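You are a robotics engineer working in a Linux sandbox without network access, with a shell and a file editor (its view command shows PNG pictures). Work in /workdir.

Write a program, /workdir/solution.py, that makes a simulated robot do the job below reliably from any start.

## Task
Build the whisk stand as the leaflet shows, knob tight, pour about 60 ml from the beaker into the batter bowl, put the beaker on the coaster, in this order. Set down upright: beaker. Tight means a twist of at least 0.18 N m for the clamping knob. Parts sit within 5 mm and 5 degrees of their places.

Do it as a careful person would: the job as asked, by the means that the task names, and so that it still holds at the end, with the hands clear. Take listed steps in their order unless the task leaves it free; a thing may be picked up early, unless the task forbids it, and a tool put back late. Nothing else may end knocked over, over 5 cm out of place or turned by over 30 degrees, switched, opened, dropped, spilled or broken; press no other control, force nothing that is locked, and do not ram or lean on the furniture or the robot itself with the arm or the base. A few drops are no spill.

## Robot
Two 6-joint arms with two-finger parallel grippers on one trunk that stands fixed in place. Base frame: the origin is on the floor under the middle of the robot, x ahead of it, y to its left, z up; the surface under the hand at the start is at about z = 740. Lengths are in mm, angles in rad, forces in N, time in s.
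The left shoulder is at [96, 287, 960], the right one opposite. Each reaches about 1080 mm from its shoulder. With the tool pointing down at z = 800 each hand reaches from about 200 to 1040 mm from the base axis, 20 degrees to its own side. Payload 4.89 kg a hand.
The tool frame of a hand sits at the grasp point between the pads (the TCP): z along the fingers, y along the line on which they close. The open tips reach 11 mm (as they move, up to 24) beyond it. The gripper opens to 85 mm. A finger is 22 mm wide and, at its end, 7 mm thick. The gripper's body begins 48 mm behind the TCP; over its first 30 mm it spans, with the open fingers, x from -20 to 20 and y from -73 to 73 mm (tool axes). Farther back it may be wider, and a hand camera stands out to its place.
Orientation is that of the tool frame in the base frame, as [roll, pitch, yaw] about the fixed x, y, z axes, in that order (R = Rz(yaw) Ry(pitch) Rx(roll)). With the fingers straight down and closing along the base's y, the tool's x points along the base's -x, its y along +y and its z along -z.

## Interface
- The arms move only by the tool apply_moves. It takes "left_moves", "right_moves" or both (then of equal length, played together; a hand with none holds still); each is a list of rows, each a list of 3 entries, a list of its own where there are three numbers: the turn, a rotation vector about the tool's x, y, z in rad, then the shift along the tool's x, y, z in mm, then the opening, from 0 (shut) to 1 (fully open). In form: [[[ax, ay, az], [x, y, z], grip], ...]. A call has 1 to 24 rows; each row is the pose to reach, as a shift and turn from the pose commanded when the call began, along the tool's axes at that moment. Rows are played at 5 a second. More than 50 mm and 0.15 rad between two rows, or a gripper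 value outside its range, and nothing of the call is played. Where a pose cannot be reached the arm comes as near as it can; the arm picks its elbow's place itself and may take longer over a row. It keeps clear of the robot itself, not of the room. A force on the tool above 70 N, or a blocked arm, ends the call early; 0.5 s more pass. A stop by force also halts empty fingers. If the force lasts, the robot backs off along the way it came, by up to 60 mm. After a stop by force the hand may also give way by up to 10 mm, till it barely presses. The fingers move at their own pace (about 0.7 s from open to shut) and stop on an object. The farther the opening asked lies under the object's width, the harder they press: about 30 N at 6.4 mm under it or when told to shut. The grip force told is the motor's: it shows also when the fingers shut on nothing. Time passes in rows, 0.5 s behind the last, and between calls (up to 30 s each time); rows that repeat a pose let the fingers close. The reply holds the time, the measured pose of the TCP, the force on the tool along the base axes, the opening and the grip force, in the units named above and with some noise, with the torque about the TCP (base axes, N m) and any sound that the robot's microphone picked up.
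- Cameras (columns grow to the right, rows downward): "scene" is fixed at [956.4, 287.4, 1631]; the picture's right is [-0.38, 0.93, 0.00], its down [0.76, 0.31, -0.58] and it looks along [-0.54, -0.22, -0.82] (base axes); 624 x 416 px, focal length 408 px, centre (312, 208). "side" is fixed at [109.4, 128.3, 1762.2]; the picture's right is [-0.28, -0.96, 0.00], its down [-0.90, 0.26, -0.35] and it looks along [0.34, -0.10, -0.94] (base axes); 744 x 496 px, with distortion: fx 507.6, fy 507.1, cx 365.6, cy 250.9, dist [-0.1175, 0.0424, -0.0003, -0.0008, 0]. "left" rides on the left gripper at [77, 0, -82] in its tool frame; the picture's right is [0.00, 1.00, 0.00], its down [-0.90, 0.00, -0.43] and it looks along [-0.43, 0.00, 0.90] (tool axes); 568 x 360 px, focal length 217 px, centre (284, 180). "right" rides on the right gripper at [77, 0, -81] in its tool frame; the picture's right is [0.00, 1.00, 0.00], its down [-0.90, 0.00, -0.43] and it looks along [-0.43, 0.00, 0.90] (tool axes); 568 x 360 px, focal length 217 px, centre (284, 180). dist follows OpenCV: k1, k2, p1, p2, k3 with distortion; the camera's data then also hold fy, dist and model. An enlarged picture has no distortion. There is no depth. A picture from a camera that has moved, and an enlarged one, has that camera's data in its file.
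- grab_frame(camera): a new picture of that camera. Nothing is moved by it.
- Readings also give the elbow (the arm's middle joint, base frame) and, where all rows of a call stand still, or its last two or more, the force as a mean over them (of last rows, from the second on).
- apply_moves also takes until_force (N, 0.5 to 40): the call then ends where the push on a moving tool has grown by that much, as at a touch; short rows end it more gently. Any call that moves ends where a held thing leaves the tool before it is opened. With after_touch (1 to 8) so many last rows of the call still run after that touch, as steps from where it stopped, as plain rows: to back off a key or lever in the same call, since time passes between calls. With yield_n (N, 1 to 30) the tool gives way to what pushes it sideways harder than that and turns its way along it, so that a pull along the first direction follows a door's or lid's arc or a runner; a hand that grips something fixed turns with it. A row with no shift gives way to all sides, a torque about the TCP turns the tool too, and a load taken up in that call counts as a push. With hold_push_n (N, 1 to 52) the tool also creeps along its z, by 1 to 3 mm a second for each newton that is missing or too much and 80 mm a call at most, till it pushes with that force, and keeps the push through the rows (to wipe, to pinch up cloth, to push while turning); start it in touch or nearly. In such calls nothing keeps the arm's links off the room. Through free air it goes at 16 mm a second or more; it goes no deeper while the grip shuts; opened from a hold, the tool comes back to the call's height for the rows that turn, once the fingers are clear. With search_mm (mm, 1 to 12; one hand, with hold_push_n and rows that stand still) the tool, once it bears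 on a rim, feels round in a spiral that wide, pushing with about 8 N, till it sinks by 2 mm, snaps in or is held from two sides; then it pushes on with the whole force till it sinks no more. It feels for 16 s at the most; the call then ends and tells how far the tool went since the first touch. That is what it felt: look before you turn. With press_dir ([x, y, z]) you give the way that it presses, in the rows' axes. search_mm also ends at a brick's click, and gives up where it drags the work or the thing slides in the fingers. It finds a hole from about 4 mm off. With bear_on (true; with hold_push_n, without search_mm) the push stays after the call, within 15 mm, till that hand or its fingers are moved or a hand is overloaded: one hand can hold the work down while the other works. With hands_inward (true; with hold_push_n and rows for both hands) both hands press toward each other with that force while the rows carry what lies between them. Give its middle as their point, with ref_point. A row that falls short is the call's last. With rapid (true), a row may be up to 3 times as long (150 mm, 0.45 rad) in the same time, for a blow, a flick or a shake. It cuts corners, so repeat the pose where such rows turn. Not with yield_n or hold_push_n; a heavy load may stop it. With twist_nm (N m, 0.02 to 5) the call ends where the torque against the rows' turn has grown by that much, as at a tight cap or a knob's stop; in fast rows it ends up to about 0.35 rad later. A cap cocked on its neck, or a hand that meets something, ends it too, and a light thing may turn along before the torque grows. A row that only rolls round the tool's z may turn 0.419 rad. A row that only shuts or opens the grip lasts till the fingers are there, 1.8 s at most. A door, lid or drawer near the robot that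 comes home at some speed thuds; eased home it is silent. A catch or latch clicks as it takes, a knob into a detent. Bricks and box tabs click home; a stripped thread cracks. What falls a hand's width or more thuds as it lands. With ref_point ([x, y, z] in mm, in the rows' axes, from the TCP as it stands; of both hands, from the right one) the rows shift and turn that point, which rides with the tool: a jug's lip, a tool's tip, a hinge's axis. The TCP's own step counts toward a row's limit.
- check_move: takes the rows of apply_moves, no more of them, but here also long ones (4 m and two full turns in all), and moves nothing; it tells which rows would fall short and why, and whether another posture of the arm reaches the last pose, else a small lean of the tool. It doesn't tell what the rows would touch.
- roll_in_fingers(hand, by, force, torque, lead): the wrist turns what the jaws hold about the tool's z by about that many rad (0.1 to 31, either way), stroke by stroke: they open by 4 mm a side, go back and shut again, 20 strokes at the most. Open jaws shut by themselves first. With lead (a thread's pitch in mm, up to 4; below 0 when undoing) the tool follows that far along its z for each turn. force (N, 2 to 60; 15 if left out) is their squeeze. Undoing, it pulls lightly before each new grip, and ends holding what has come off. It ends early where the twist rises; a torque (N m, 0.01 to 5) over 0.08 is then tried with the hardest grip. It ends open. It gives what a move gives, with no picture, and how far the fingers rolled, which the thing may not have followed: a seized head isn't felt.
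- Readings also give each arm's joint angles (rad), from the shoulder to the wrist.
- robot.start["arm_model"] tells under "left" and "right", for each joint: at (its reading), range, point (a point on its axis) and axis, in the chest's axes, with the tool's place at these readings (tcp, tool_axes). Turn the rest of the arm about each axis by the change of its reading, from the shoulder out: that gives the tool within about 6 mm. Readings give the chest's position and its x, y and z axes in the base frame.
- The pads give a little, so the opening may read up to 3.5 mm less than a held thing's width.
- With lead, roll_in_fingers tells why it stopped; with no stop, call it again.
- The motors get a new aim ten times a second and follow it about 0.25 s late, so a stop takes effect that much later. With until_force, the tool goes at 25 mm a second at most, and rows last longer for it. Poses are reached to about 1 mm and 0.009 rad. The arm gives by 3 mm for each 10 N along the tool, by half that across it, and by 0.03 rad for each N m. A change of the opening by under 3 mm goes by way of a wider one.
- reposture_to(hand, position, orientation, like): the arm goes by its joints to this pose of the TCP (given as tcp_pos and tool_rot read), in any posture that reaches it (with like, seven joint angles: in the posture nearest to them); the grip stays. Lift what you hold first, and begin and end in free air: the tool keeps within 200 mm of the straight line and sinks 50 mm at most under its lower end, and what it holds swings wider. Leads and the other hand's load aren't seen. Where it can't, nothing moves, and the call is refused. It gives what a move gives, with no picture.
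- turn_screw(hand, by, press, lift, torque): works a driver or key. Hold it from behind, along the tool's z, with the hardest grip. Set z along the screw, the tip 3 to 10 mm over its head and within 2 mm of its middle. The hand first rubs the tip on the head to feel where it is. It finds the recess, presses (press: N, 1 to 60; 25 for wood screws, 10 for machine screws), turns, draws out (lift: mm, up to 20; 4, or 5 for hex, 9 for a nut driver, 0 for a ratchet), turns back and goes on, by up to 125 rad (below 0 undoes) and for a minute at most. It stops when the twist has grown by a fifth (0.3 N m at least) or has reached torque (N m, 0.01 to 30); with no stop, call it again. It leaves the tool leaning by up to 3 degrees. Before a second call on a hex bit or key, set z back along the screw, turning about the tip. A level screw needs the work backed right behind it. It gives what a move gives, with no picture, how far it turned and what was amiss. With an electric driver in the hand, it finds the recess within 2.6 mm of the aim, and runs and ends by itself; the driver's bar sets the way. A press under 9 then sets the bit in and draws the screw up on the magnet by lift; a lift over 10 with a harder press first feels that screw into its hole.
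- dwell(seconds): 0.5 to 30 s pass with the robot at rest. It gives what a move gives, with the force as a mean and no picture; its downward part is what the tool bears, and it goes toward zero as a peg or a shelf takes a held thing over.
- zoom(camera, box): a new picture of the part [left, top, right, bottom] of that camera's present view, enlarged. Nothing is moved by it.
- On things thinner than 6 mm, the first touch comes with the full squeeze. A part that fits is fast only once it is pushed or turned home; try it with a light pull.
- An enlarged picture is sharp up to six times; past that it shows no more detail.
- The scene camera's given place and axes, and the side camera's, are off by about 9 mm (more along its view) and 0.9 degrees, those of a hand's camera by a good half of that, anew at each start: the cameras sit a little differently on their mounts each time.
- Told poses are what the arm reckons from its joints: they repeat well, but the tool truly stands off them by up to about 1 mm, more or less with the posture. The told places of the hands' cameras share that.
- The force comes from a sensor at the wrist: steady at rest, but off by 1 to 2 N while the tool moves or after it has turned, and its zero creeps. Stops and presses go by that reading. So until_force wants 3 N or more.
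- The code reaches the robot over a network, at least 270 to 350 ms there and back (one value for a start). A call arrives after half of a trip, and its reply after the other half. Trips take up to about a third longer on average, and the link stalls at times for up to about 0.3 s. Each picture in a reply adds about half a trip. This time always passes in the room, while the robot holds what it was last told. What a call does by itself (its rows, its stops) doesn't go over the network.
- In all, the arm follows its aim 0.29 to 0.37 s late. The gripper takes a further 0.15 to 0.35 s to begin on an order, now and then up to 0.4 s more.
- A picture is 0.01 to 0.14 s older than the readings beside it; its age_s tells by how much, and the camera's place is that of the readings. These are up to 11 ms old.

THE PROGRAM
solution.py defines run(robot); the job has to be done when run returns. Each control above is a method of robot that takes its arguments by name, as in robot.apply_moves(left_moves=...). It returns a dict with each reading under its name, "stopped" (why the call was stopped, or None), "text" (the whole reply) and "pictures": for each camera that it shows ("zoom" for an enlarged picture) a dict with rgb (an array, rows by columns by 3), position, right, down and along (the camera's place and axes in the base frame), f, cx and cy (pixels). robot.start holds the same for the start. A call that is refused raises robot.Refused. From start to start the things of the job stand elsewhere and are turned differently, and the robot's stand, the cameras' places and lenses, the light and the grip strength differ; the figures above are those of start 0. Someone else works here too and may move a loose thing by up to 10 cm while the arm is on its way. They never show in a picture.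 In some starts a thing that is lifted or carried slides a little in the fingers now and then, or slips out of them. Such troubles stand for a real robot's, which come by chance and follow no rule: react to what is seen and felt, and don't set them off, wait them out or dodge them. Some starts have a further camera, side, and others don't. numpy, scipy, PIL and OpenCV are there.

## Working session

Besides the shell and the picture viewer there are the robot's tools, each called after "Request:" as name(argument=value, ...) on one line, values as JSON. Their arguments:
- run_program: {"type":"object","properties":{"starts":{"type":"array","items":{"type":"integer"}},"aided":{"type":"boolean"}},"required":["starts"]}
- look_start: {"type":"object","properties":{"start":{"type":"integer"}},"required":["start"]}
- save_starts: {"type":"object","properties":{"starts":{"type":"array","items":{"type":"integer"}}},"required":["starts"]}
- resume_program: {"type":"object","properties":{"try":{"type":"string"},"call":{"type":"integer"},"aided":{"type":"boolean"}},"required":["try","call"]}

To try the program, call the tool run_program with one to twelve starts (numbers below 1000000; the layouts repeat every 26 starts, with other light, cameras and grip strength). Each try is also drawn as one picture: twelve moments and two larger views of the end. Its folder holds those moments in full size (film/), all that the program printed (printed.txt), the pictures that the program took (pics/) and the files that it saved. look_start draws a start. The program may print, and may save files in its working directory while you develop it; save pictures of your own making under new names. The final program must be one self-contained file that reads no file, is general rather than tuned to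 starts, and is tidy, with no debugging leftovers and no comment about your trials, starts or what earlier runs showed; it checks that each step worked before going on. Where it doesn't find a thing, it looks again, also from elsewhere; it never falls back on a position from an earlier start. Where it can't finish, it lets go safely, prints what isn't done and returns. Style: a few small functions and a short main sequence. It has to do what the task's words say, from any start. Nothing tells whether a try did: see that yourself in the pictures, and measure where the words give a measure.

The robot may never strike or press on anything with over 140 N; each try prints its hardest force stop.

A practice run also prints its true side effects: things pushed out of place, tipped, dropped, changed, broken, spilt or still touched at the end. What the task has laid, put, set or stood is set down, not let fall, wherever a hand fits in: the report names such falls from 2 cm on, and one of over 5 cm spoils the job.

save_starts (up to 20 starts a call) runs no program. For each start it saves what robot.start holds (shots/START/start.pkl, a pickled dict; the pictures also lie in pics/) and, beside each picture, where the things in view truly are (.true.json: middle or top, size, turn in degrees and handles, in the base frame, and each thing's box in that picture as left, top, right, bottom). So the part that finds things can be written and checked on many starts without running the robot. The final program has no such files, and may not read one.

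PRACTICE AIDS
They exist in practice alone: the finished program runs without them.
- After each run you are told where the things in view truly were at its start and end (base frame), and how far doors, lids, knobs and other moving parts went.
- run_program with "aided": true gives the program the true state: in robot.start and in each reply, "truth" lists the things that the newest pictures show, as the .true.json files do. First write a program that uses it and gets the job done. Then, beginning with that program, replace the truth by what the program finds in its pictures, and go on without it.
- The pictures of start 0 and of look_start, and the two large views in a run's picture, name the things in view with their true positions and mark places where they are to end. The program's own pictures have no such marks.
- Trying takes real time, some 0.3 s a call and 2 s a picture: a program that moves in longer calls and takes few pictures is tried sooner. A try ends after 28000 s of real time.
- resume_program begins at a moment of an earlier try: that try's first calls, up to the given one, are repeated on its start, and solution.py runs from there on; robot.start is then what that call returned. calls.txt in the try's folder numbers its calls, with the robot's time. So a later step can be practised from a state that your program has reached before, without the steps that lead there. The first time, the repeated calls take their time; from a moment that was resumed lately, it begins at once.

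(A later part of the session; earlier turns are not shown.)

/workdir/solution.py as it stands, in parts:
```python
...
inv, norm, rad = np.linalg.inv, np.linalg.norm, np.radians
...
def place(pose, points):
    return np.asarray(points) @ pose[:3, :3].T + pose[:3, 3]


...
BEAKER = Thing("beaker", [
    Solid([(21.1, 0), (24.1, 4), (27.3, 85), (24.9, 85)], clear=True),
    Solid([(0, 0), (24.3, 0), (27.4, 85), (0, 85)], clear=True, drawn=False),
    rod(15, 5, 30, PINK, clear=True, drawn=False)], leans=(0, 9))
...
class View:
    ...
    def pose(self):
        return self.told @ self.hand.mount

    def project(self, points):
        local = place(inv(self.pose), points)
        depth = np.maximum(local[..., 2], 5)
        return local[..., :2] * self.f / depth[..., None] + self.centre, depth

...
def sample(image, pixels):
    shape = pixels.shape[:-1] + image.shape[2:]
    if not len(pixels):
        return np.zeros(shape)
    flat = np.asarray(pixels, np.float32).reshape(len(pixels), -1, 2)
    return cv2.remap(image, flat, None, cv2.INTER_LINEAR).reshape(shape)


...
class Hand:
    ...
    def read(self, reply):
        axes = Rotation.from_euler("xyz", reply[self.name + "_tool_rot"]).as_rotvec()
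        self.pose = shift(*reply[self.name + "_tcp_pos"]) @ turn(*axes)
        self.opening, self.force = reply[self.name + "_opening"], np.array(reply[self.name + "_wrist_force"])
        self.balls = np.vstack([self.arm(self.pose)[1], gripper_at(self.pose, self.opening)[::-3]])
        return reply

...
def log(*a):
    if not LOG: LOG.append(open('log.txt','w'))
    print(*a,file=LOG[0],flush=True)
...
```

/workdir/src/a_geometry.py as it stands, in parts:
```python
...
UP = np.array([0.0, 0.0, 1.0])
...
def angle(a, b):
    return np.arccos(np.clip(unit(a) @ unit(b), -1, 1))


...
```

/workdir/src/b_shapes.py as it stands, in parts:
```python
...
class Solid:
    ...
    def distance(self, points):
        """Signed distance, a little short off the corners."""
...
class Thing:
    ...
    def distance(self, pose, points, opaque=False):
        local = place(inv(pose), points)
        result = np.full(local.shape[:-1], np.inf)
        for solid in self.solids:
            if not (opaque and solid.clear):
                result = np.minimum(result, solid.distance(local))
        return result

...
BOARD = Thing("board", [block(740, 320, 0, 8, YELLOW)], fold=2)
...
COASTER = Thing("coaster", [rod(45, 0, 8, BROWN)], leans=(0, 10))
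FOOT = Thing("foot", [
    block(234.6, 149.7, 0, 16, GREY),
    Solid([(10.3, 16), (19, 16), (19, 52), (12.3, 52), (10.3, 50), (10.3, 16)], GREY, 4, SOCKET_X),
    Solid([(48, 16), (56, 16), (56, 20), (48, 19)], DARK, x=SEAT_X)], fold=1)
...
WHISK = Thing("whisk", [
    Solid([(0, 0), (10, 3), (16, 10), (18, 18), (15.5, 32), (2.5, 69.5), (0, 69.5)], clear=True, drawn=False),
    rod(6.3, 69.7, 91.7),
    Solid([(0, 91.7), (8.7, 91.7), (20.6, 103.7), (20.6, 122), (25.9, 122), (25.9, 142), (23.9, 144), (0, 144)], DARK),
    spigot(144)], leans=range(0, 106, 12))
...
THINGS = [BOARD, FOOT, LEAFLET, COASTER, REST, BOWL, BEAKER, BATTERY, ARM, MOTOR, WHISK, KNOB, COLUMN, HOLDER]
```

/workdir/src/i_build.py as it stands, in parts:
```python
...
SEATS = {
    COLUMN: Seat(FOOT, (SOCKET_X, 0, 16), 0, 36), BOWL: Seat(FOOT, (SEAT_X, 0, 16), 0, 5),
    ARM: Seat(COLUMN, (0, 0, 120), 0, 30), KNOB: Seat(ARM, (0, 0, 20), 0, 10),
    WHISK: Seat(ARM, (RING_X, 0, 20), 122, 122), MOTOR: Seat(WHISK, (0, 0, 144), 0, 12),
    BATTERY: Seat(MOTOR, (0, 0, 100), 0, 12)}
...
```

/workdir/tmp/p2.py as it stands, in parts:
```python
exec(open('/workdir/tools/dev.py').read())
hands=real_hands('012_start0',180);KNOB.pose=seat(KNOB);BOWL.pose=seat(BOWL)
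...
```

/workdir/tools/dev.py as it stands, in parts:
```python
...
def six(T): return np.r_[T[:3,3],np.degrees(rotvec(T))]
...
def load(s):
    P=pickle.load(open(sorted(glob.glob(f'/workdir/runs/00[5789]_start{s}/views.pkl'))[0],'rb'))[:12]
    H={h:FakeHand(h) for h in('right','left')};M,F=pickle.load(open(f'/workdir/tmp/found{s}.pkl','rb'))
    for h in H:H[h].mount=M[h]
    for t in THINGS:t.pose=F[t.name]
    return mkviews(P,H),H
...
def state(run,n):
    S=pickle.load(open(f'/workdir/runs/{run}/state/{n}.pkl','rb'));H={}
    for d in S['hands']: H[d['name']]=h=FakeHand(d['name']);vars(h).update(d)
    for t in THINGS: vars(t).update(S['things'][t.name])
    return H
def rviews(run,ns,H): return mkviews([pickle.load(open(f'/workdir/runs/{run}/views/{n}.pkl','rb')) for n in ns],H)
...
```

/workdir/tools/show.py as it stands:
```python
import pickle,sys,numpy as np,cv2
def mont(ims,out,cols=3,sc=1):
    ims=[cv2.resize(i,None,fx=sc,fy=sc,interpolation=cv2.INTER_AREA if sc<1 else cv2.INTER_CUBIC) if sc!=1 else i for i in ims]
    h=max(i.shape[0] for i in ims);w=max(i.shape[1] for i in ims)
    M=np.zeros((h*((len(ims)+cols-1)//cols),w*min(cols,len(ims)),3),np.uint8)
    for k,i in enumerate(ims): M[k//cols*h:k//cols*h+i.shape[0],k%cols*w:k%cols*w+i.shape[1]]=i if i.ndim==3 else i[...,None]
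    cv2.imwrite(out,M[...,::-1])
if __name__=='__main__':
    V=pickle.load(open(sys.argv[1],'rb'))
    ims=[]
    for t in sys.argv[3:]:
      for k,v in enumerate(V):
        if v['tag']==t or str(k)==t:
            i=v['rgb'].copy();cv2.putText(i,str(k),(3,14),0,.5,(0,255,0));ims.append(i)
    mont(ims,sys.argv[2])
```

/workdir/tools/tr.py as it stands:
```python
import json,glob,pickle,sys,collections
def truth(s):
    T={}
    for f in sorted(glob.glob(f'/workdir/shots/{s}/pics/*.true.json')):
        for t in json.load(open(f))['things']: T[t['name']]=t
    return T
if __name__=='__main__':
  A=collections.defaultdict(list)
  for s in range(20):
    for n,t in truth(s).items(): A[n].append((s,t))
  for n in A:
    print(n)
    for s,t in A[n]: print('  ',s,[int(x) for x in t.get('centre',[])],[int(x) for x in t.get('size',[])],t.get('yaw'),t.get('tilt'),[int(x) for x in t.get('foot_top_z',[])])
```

View /workdir/tmp/a.png

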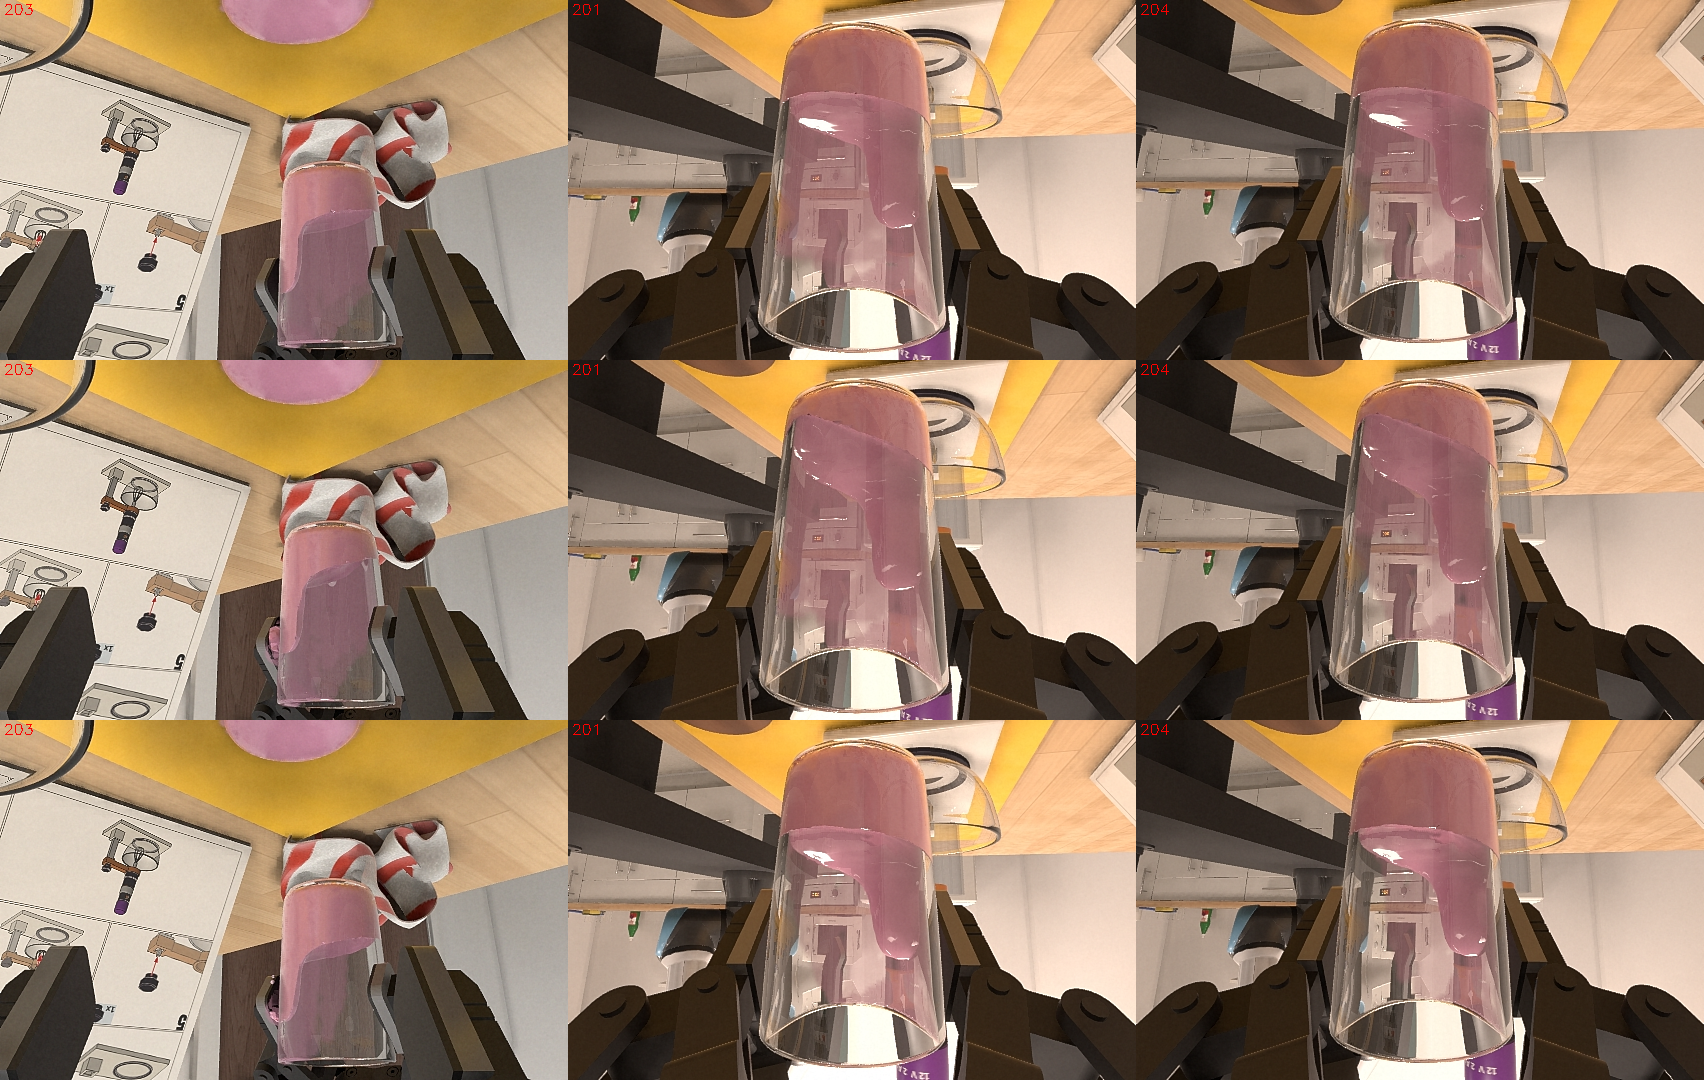

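```bash
cd /workdir; ls -l --time-style=full-iso runs/02[123]_start0/{solution.py,start.pkl,state/196.pkl,state/197.pkl,state/198.pkl,state/199.pkl,state/202.pkl,film.png} | awk '{print $7,$9}' | sort; cat > tmp/l1.py <<'EOF'
exec(open('/workdir/tools/dev.py').read())
def unwrap(view):
    eye = place(inv(BEAKER.pose), view.pose[:3, 3])
    zs, bearings = np.arange(4, 84, 0.5), np.linspace(-0.6, 0.6, 25)
    spokes = np.exp(1j * (np.arctan2(eye[1], eye[0]) + bearings)) * (22 + zs[:, None] / 30)
    return zs,bearings,spokes
def level(view):
    zs,bearings,spokes=unwrap(view)
    jumps=[]
    for slant in range(-12,13,2):
        wall = np.dstack([spokes.real, spokes.imag, zs[:, None] + slant * bearings])
        shade = np.log(sample(view.rgb, view.project(place(BEAKER.pose, wall))[0])+15)
        jumps.append(np.min([norm(np.median(np.roll(shade, k, 0) - np.roll(shade, -k, 0), axis=1), axis=1) for k in (2,7)],axis=0))
    return zs,np.max(jumps,axis=0)
I=[]
for run,n,ml in [('019',193,0),('016',192,0),('016',195,0),('016',203,None),('016',219,None),('016',235,None),('019',203,27),('023',204,54),('021',204,62),('022',204,68)]:
    run+='_start0';H=state(run,n);v,=rviews(run,[n],H)
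    zs,b,sp=unwrap(v)
    im=sample(v.rgb, v.project(place(BEAKER.pose, np.dstack([sp.real,sp.imag,zs[:,None]+0*b])))[0])
    im=cv2.resize(np.clip(im,0,255).astype(np.uint8),(80,480));im=np.hstack([im,0*im+255])
    zs,j=level(v)
    for k in range(len(zs)): cv2.line(im,(80,3*k+1),(80+int(j[k]*200),3*k+1),(0,0,0))
    for z in range(10,81,10): cv2.putText(im,str(z),(135,(z-4)*6+4),0,.4,(255,0,0))
    cv2.putText(im,str(ml),(5,20),0,.5,(0,0,255));I.append(im)
mont(I,'tmp/a.png',10)
EOF
python3 tmp/l1.py
```

```text
00:00:00.000000000 runs/021_start0/film.png
00:00:00.000000000 runs/022_start0/film.png
00:00:00.000000000 runs/023_start0/film.png
04:47:16.918643974 runs/021_start0/solution.py
04:47:23.306350349 runs/021_start0/start.pkl
04:47:33.578826887 runs/021_start0/state/196.pkl
04:48:37.708519451 runs/021_start0/state/197.pkl
04:51:27.917590644 runs/021_start0/state/198.pkl
04:53:42.469087362 runs/021_start0/state/199.pkl
04:54:02.919109517 runs/021_start0/state/202.pkl
04:56:10.949708317 runs/022_start0/solution.py
04:56:21.448813473 runs/022_start0/start.pkl
04:56:46.173204438 runs/022_start0/state/196.pkl
04:58:30.729639224 runs/022_start0/state/197.pkl
05:01:42.695071174 runs/022_start0/state/198.pkl
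05:03:30.731477169 runs/022_start0/state/199.pkl
05:03:59.404893812 runs/022_start0/state/202.pkl
05:06:06.395059332 runs/023_start0/solution.py
05:06:17.377051761 runs/023_start0/start.pkl
05:06:40.318427108 runs/023_start0/state/196.pkl
05:08:09.874915452 runs/023_start0/state/197.pkl
05:13:03.795040587 runs/023_start0/state/198.pkl
05:14:15.177506560 runs/023_start0/state/199.pkl
05:14:41.340477264 runs/023_start0/state/202.pkl
```

View /workdir/tmp/a.png

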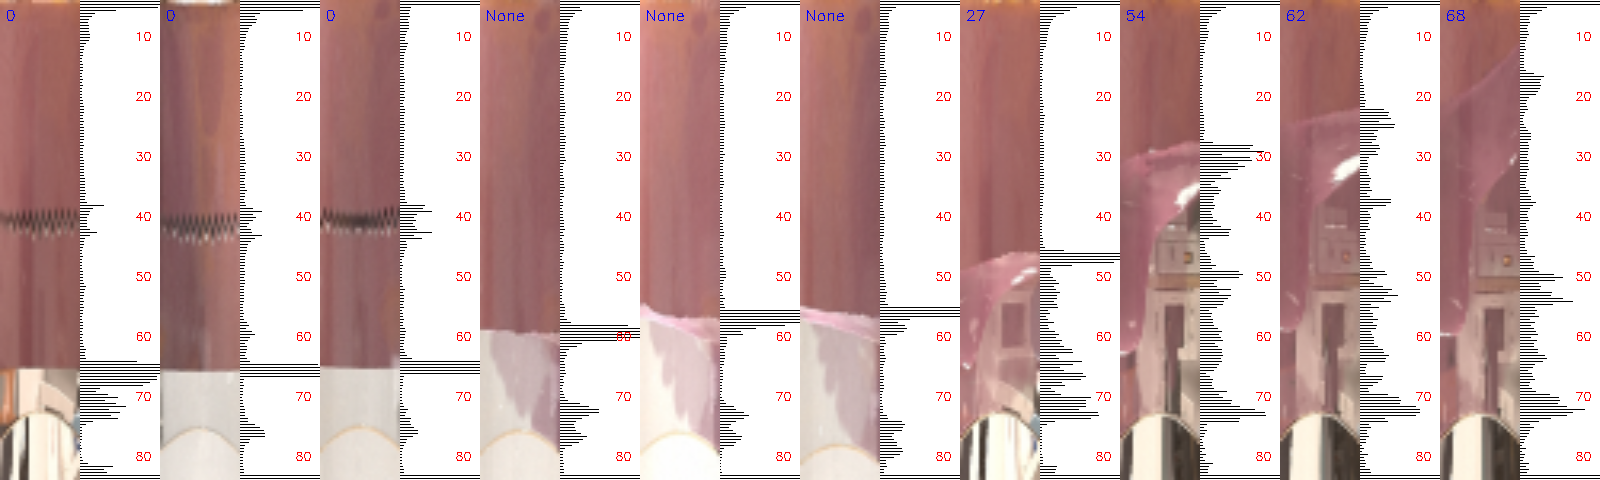

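```bash
cd /workdir; for r in 009 010 011 012; do echo == $r; grep -v "^>>" runs/${r}_start0/log.txt | grep -B1 -A2 -E "until_force': (10|30|6)\}|roll_" | cut -c1-330; done; sed -n '/^def trial/,$p' runs/012_start0/solution.py
```

```text
== 009
#45 145s apply l n=3 g=0  p=[558.8, -25.9, 954.1] F=[-0.7, -0.1, -1.3] M=[0.02, -0.09, 0.0] op=14.1 left joints allow a turn about the tool's z of: [1.92, -4.014]
#46 148s apply l n=11 g=0 {'until_force': 10} p=[558.6, -25.9, 911.7] F=[-0.6, -0.1, 4.5] M=[-0.1, 0.04, 0.0] op=14.1 left joints allow a turn about the tool's z of: [1.92, -4.014]
left [-0.13 -0.33 -1.3  -0.1   0.07  0.25]
   fit column v[47] like 0.54 moved [ 0.46 -0.17 -0.62  0.06  0.15 -0.03] at [558.17 -26.36 763.96] err [-0.62 -0.65 -0.04] tilt 0.3/0 yaw -88.7/92.0
--
#64 181s apply l n=3 g=0  p=[630.7, 92.3, 852.3] F=[0.1, 0.1, -2.7] M=[-0.04, -0.19, -0.01] op=4.4 left joints allow a turn about the tool's z of: [1.571, -4.363]
#65 183s apply l n=4 g=0 {'until_force': 10} p=[630.5, 91.6, 845.9] F=[-0.9, 0.1, -0.8] M=[-0.08, 0.01, 0.0] op=4.4 left joints allow a turn about the tool's z of: [1.571, -4.363] | stopped in row 4 (left hand): the force on the tool changed by as much as was asked; the commanded pose now lies on the row's line, as far along as 
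left [ 0.69 -1.53  4.13 -1.18 -0.16  0.05]
   fit bowl v[66] like 0.69 moved [-0.23  0.09  5.84 -0.1   1.76 -0.01] at [554.87 100.73 762.81] err [-5.63 -1.49 -3.46] tilt 1.8/3 yaw -88.5/-111.0
== 010
#86 226s apply r n=3 g=0  p=[558.9, -23.1, 945.9] F=[-0.2, 0.5, -0.3] M=[-0.12, -0.02, -0.01] op=34.0 
#87 228s apply r n=9 g=0 {'until_force': 10} p=[558.8, -21.7, 911.4] F=[-0.2, -0.5, 5.5] M=[-0.03, 0.13, 0.01] op=34.0 
left [-1.24  0.24 -1.02  0.04  0.03  0.12]
   fit holder arm v[88] like 0.53 moved [-0.03  0.13  0.    0.02  0.15  0.01] at [558.63 -24.09 883.19] err [-0.7   1.99  0.07] tilt 0.1/0 yaw -87.8/-88.0
== 011
#106 269s apply r n=3 g=0  p=[559.4, -24.0, 952.3] F=[0.4, 2.7, -3.2] M=[-0.32, 0.05, -0.05] op=32.9 
#107 272s apply r n=11 g=0 {'until_force': 6} p=[559.9, -24.2, 945.7] F=[-0.5, -0.4, 1.3] M=[-0.01, -0.1, 0.0] op=32.9 stopped in row 7 (right hand): the force on the tool changed by as much as was asked; the commanded pose now lies on the row's line, as far along as the tool got
left [ 0.22 -0.16  7.55 -0.23 -0.25 -0.42]
   fit knob v[108] like 0.33 moved [ 0.34 -0.08 -0.4  -0.   -0.41 -0.01] at [557.74 -24.87 912.14] err [-1.18  0.19  1.64] tilt 0.3/0 yaw -92.0/28.0
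#109 340s roll_ r n= g=-1 {'hand': 'right', 'by': 25, 'lead': 1.25, 'torque': 0.3} p=[559.0, -25.4, 942.8] F=[-0.4, -2.9, 2.9] M=[0.34, -0.05, 0.06] op=50.0 fingers rolled: 17.802 | strokes: 7
left [  -1.05    1.69    5.02    0.9    -0.05 -119.58] None ['stopped', 'text', 'clock', 'chest position', 'chest axes', 'fingers rolled', 'strokes', 'truth', 'pictures']
#111 409s roll_ r n= g=-1 {'hand': 'right', 'by': 25, 'lead': 1.25, 'torque': 0.3} p=[556.9, -24.1, 940.7] F=[-0.1, -2.9, 2.8] M=[0.34, 0.01, 0.06] op=48.8 fingers rolled: 15.708 | strokes: 6
left [  -2.15   -0.53    2.91    1.07   -0.34 -119.46] None ['stopped', 'text', 'clock', 'chest position', 'chest axes', 'fingers rolled', 'strokes', 'truth', 'pictures']
#113 448s roll_ r n= g=-1 {'hand': 'right', 'by': 25, 'lead': 1.25, 'torque': 0.3} p=[557.4, -23.9, 940.9] F=[0.1, 0.0, -0.8] M=[0.01, 0.0, -0.02] op=48.8 fingers rolled: 4.416 | strokes: 4 | stopped: the twist at the wrist rose to the torque asked for
left [-0.16 -2.53  3.11  0.67  0.48  5.1 ] the twist at the wrist rose to the torque asked for ['stopped', 'text', 'clock', 'chest position', 'chest axes', 'fingers rolled', 'strokes', 'truth', 'pictures']
#115 450s apply r n=2 g=48  p=[557.4, -23.9, 940.9] F=[0.2, -0.1, -0.9] M=[0.02, 0.02, -0.02] op=48.8 
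== 012
#133 488s apply r n=4 g=0  p=[541.7, 80.1, 1050.3] F=[-2.6, -4.2, 0.3] M=[0.23, -0.04, 0.46] op=51.1 
#134 494s apply r n=21 g=0 {'until_force': 10} p=[541.8, 79.5, 924.2] F=[0.7, 1.3, 2.6] M=[-0.02, -0.01, 0.05] op=51.1 stopped in row 20 (right hand): the force on the tool changed by as much as was asked; the commanded pose now lies on the row's line, as far along as the tool got
left [ 0.41  0.41  0.09  0.2  -0.16 -0.28]
   fit whisk v[135] like 0.66 moved [-0.18  0.25 -0.26  0.03  0.25 -0.06] at [555.09  82.37 780.62] err [-1.85  0.77  0.62] tilt 0.3/0 yaw -89.2/120.0
--
#155 546s apply l n=4 g=0  p=[556.7, 82.4, 1035.3] F=[-0.5, -0.7, -3.5] M=[0.1, -0.05, 0.02] op=48.1 
#156 550s apply l n=16 g=0 {'until_force': 30} p=[557.8, 83.2, 1019.5] F=[-1.0, 7.1, 24.5] M=[0.09, 0.05, -0.05] op=48.1 heard: snap
left [-1.41  1.49  0.22  0.14  0.09 -0.19]
   fit motor v[157] like 0.65 moved [ 0.05  0.06  0.56  0.06 -0.18 -0.  ] at [557.87  83.25 923.95] err [-0.19  0.24  0.95] tilt 0.0/0 yaw -89.5/-84.0
--
#175 590s apply l n=4 g=0  p=[556.4, 85.3, 1073.1] F=[-0.3, -1.0, -1.4] M=[0.11, -0.03, 0.0] op=46.6 
#176 594s apply l n=16 g=0 {'until_force': 30} p=[558.4, 87.4, 1057.1] F=[-1.2, 5.0, 26.4] M=[0.01, -0.03, 0.03] op=46.6 heard: snap
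left [-1.79  1.55  0.4   0.57 -0.38 -0.04]
   fit battery v[177] like 0.33 moved [ 0.74 -0.02 -1.3   0.02 -6.11 -0.01] at [ 558.61   85.4  1025.94] err [-0.66  1.84  3.4 ] tilt 6.5/1 yaw -89.7/-152.0
def trial(robot):
    hands=restore(robot,'011_start0',127)
    for thing in (WHISK,MOTOR,BATTERY):
        if thing is WHISK: hand=hands[1];grip=Grip(None,51.8,5,0);align(hand,grip)
        else: hand,grip=bring(hands,thing)
        hand.go(shift(z=-12)@seat(thing)@inv(hand.hold),7 if thing is WHISK else 2,until_force=10 if thing is WHISK else 30)
        log('left',six(inv(seat(thing))@hand.pose@hand.hold))
        check_hold(hand,grip)
        if (thing.pose-seat(thing))[2,3]>6: return
        hand.open_to(grip.width+18);hand.held=None
        hand.go(shift(z=50)@hand.pose)
        refit(thing,[close_view(hand,thing)],FREE)
```

```bash
cd /workdir && grep -E "^#(13[4-7]|15[5-9]|17[5-9]) " runs/012_start0/log.txt | cut -c1-130; grep -E "^#(8[6-9]|90) " runs/010_start0/log.txt | cut -c1-130; cat > tmp/p3.py <<'EOF'
exec(open('/workdir/tools/dev.py').read())
for s in (0,1,2,3,4,6,7,9,10,11,12,13,16,17,18,19):
    M,F=pickle.load(open(f'/workdir/tmp/found{s}.pkl','rb'))
    for t in THINGS:t.pose=F[t.name]
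    L=[]
    for a,b in itertools.permutations(THINGS[1:],2):
        if a in SEATS or a in (BEAKER,COASTER):
            d=b.distance(b.pose,place(a.pose,a.skin)).min()
            if d<10: L.append(f'{a.name}-{b.name} {d:.0f}')
    print(s,'foot',six(FOOT.pose)[[0,1,5]].round(),'whisk lean %.0f'%np.degrees(angle(WHISK.pose[:3,2],UP)),'coaster',place(inv(BOARD.pose),COASTER.pose[:3,3]).round(),'%.0f'%np.degrees(angle(COASTER.pose[:3,2],UP)),L)
EOF
python3 tmp/p3.py
```

```text
#134 494s apply r n=21 g=0 {'until_force': 10} p=[541.8, 79.5, 924.2] F=[0.7, 1.3, 2.6] M=[-0.02, -0.01, 0.05] op=51.1 stopped in 
#136 497s apply r n=2 g=70  p=[541.8, 79.2, 923.8] F=[0.4, 0.0, 0.8] M=[-0.03, 0.11, 0.01] op=70.3 
#137 498s apply r n=4 g=70  p=[541.9, 79.4, 973.3] F=[0.6, 0.1, 0.5] M=[-0.03, 0.1, 0.0] op=70.3 
#155 546s apply l n=4 g=0  p=[556.7, 82.4, 1035.3] F=[-0.5, -0.7, -3.5] M=[0.1, -0.05, 0.02] op=48.1 
#156 550s apply l n=16 g=0 {'until_force': 30} p=[557.8, 83.2, 1019.5] F=[-1.0, 7.1, 24.5] M=[0.09, 0.05, -0.05] op=48.1 heard: sn
#158 553s apply l n=2 g=64  p=[558.5, 83.6, 1019.4] F=[0.1, 0.4, 0.1] M=[-0.06, 0.01, -0.01] op=64.4 
#159 555s apply l n=4 g=64  p=[556.0, 81.7, 1057.4] F=[-0.2, 0.1, -0.3] M=[-0.02, -0.04, -0.02] op=64.4 
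#175 590s apply l n=4 g=0  p=[556.4, 85.3, 1073.1] F=[-0.3, -1.0, -1.4] M=[0.11, -0.03, 0.0] op=46.6 
#176 594s apply l n=16 g=0 {'until_force': 30} p=[558.4, 87.4, 1057.1] F=[-1.2, 5.0, 26.4] M=[0.01, -0.03, 0.03] op=46.6 heard: sn
#178 598s apply l n=2 g=65  p=[558.7, 87.6, 1058.1] F=[0.1, -0.2, -0.2] M=[0.03, 0.01, 0.0] op=65.1 
#179 600s apply l n=4 g=65  p=[558.0, 85.0, 1095.0] F=[0.0, 0.0, -0.7] M=[-0.04, -0.01, 0.0] op=65.1 
#86 226s apply r n=3 g=0  p=[558.9, -23.1, 945.9] F=[-0.2, 0.5, -0.3] M=[-0.12, -0.02, -0.01] op=34.0 
#87 228s apply r n=9 g=0 {'until_force': 10} p=[558.8, -21.7, 911.4] F=[-0.2, -0.5, 5.5] M=[-0.03, 0.13, 0.01] op=34.0 
#89 232s apply r n=2 g=52  p=[558.8, -21.7, 911.5] F=[0.3, -0.3, 0.3] M=[0.04, 0.03, -0.01] op=52.5 
#90 233s apply r n=4 g=52  p=[558.6, -22.3, 958.7] F=[0.2, -0.2, -0.8] M=[0.02, 0.04, -0.01] op=52.5 
0 foot [557.  59. -89.] whisk lean 85 coaster [174. 100.   9.] 2 ['whisk-leaflet 6', 'knob-column rest 0']
1 foot [534. -30. -86.] whisk lean 83 coaster [164. 148.   7.] 3 ['whisk-whisk holder 0', 'knob-column rest 0']
2 foot [463.  55. -89.] whisk lean 95 coaster [154. 121.   9.] 2 ['whisk-column rest 0', 'whisk-knob 2', 'knob-column rest -1', 'knob-whisk 2']
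3 foot [ 541.  -33. -102.] whisk lean 25 coaster [245. 159.   6.] 4 ['motor-whisk 2', 'whisk-motor 1', 'knob-column rest -1']
4 foot [623. 116. 171.] whisk lean 90 coaster [248. 135.   9.] 2 ['whisk-whisk holder 1', 'knob-column rest -0']
6 foot [510. -55. -91.] whisk lean 3 coaster [167. 137.   9.] 2 ['whisk-whisk holder 1', 'knob-column rest 0']
7 foot [567.  17. -90.] whisk lean 83 coaster [175. 100.   8.] 3 ['knob-column rest -0']
9 foot [566.  56. -88.] whisk lean 85 coaster [175. 100.   8.] 2 ['battery-column 8', 'holder arm-whisk 2', 'whisk-foot 4', 'whisk-holder arm 2', 'knob-column rest -0', 'column-battery 8']
10 foot [494.  26.  88.] whisk lean 85 coaster [161. 168.   7.] 11 ['knob-column rest -1']
11 foot [461.  16. -90.] whisk lean 86 coaster [188. 150.   8.] 2 ['knob-column rest -0']
12 foot [609.  18. -90.] whisk lean 85 coaster [174. 100.   8.] 2 ['knob-column rest -1']
13 foot [491.  34.  75.] whisk lean 71 coaster [168. 119.   9.] 2 ['holder arm-whisk -0', 'whisk-holder arm 0', 'knob-column rest -0']
16 foot [561. 117. -90.] whisk lean 15 coaster [200. 132.   9.] 2 ['whisk-column 1', 'knob-column rest -0', 'column-whisk 0']
17 foot [625. -40. -89.] whisk lean 75 coaster [178. 163.   4.] 10 ['whisk-foot 0', 'knob-column rest 0']
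18 foot [610. -33. -90.] whisk lean 86 coaster [218. 118.   8.] 1 ['battery-whisk 8', 'whisk-battery 8', 'knob-column rest -0']
19 foot [518. -96. -93.] whisk lean 91 coaster [212. 120.   8.] 2 ['whisk-whisk holder 6', 'knob-column rest -0']
```

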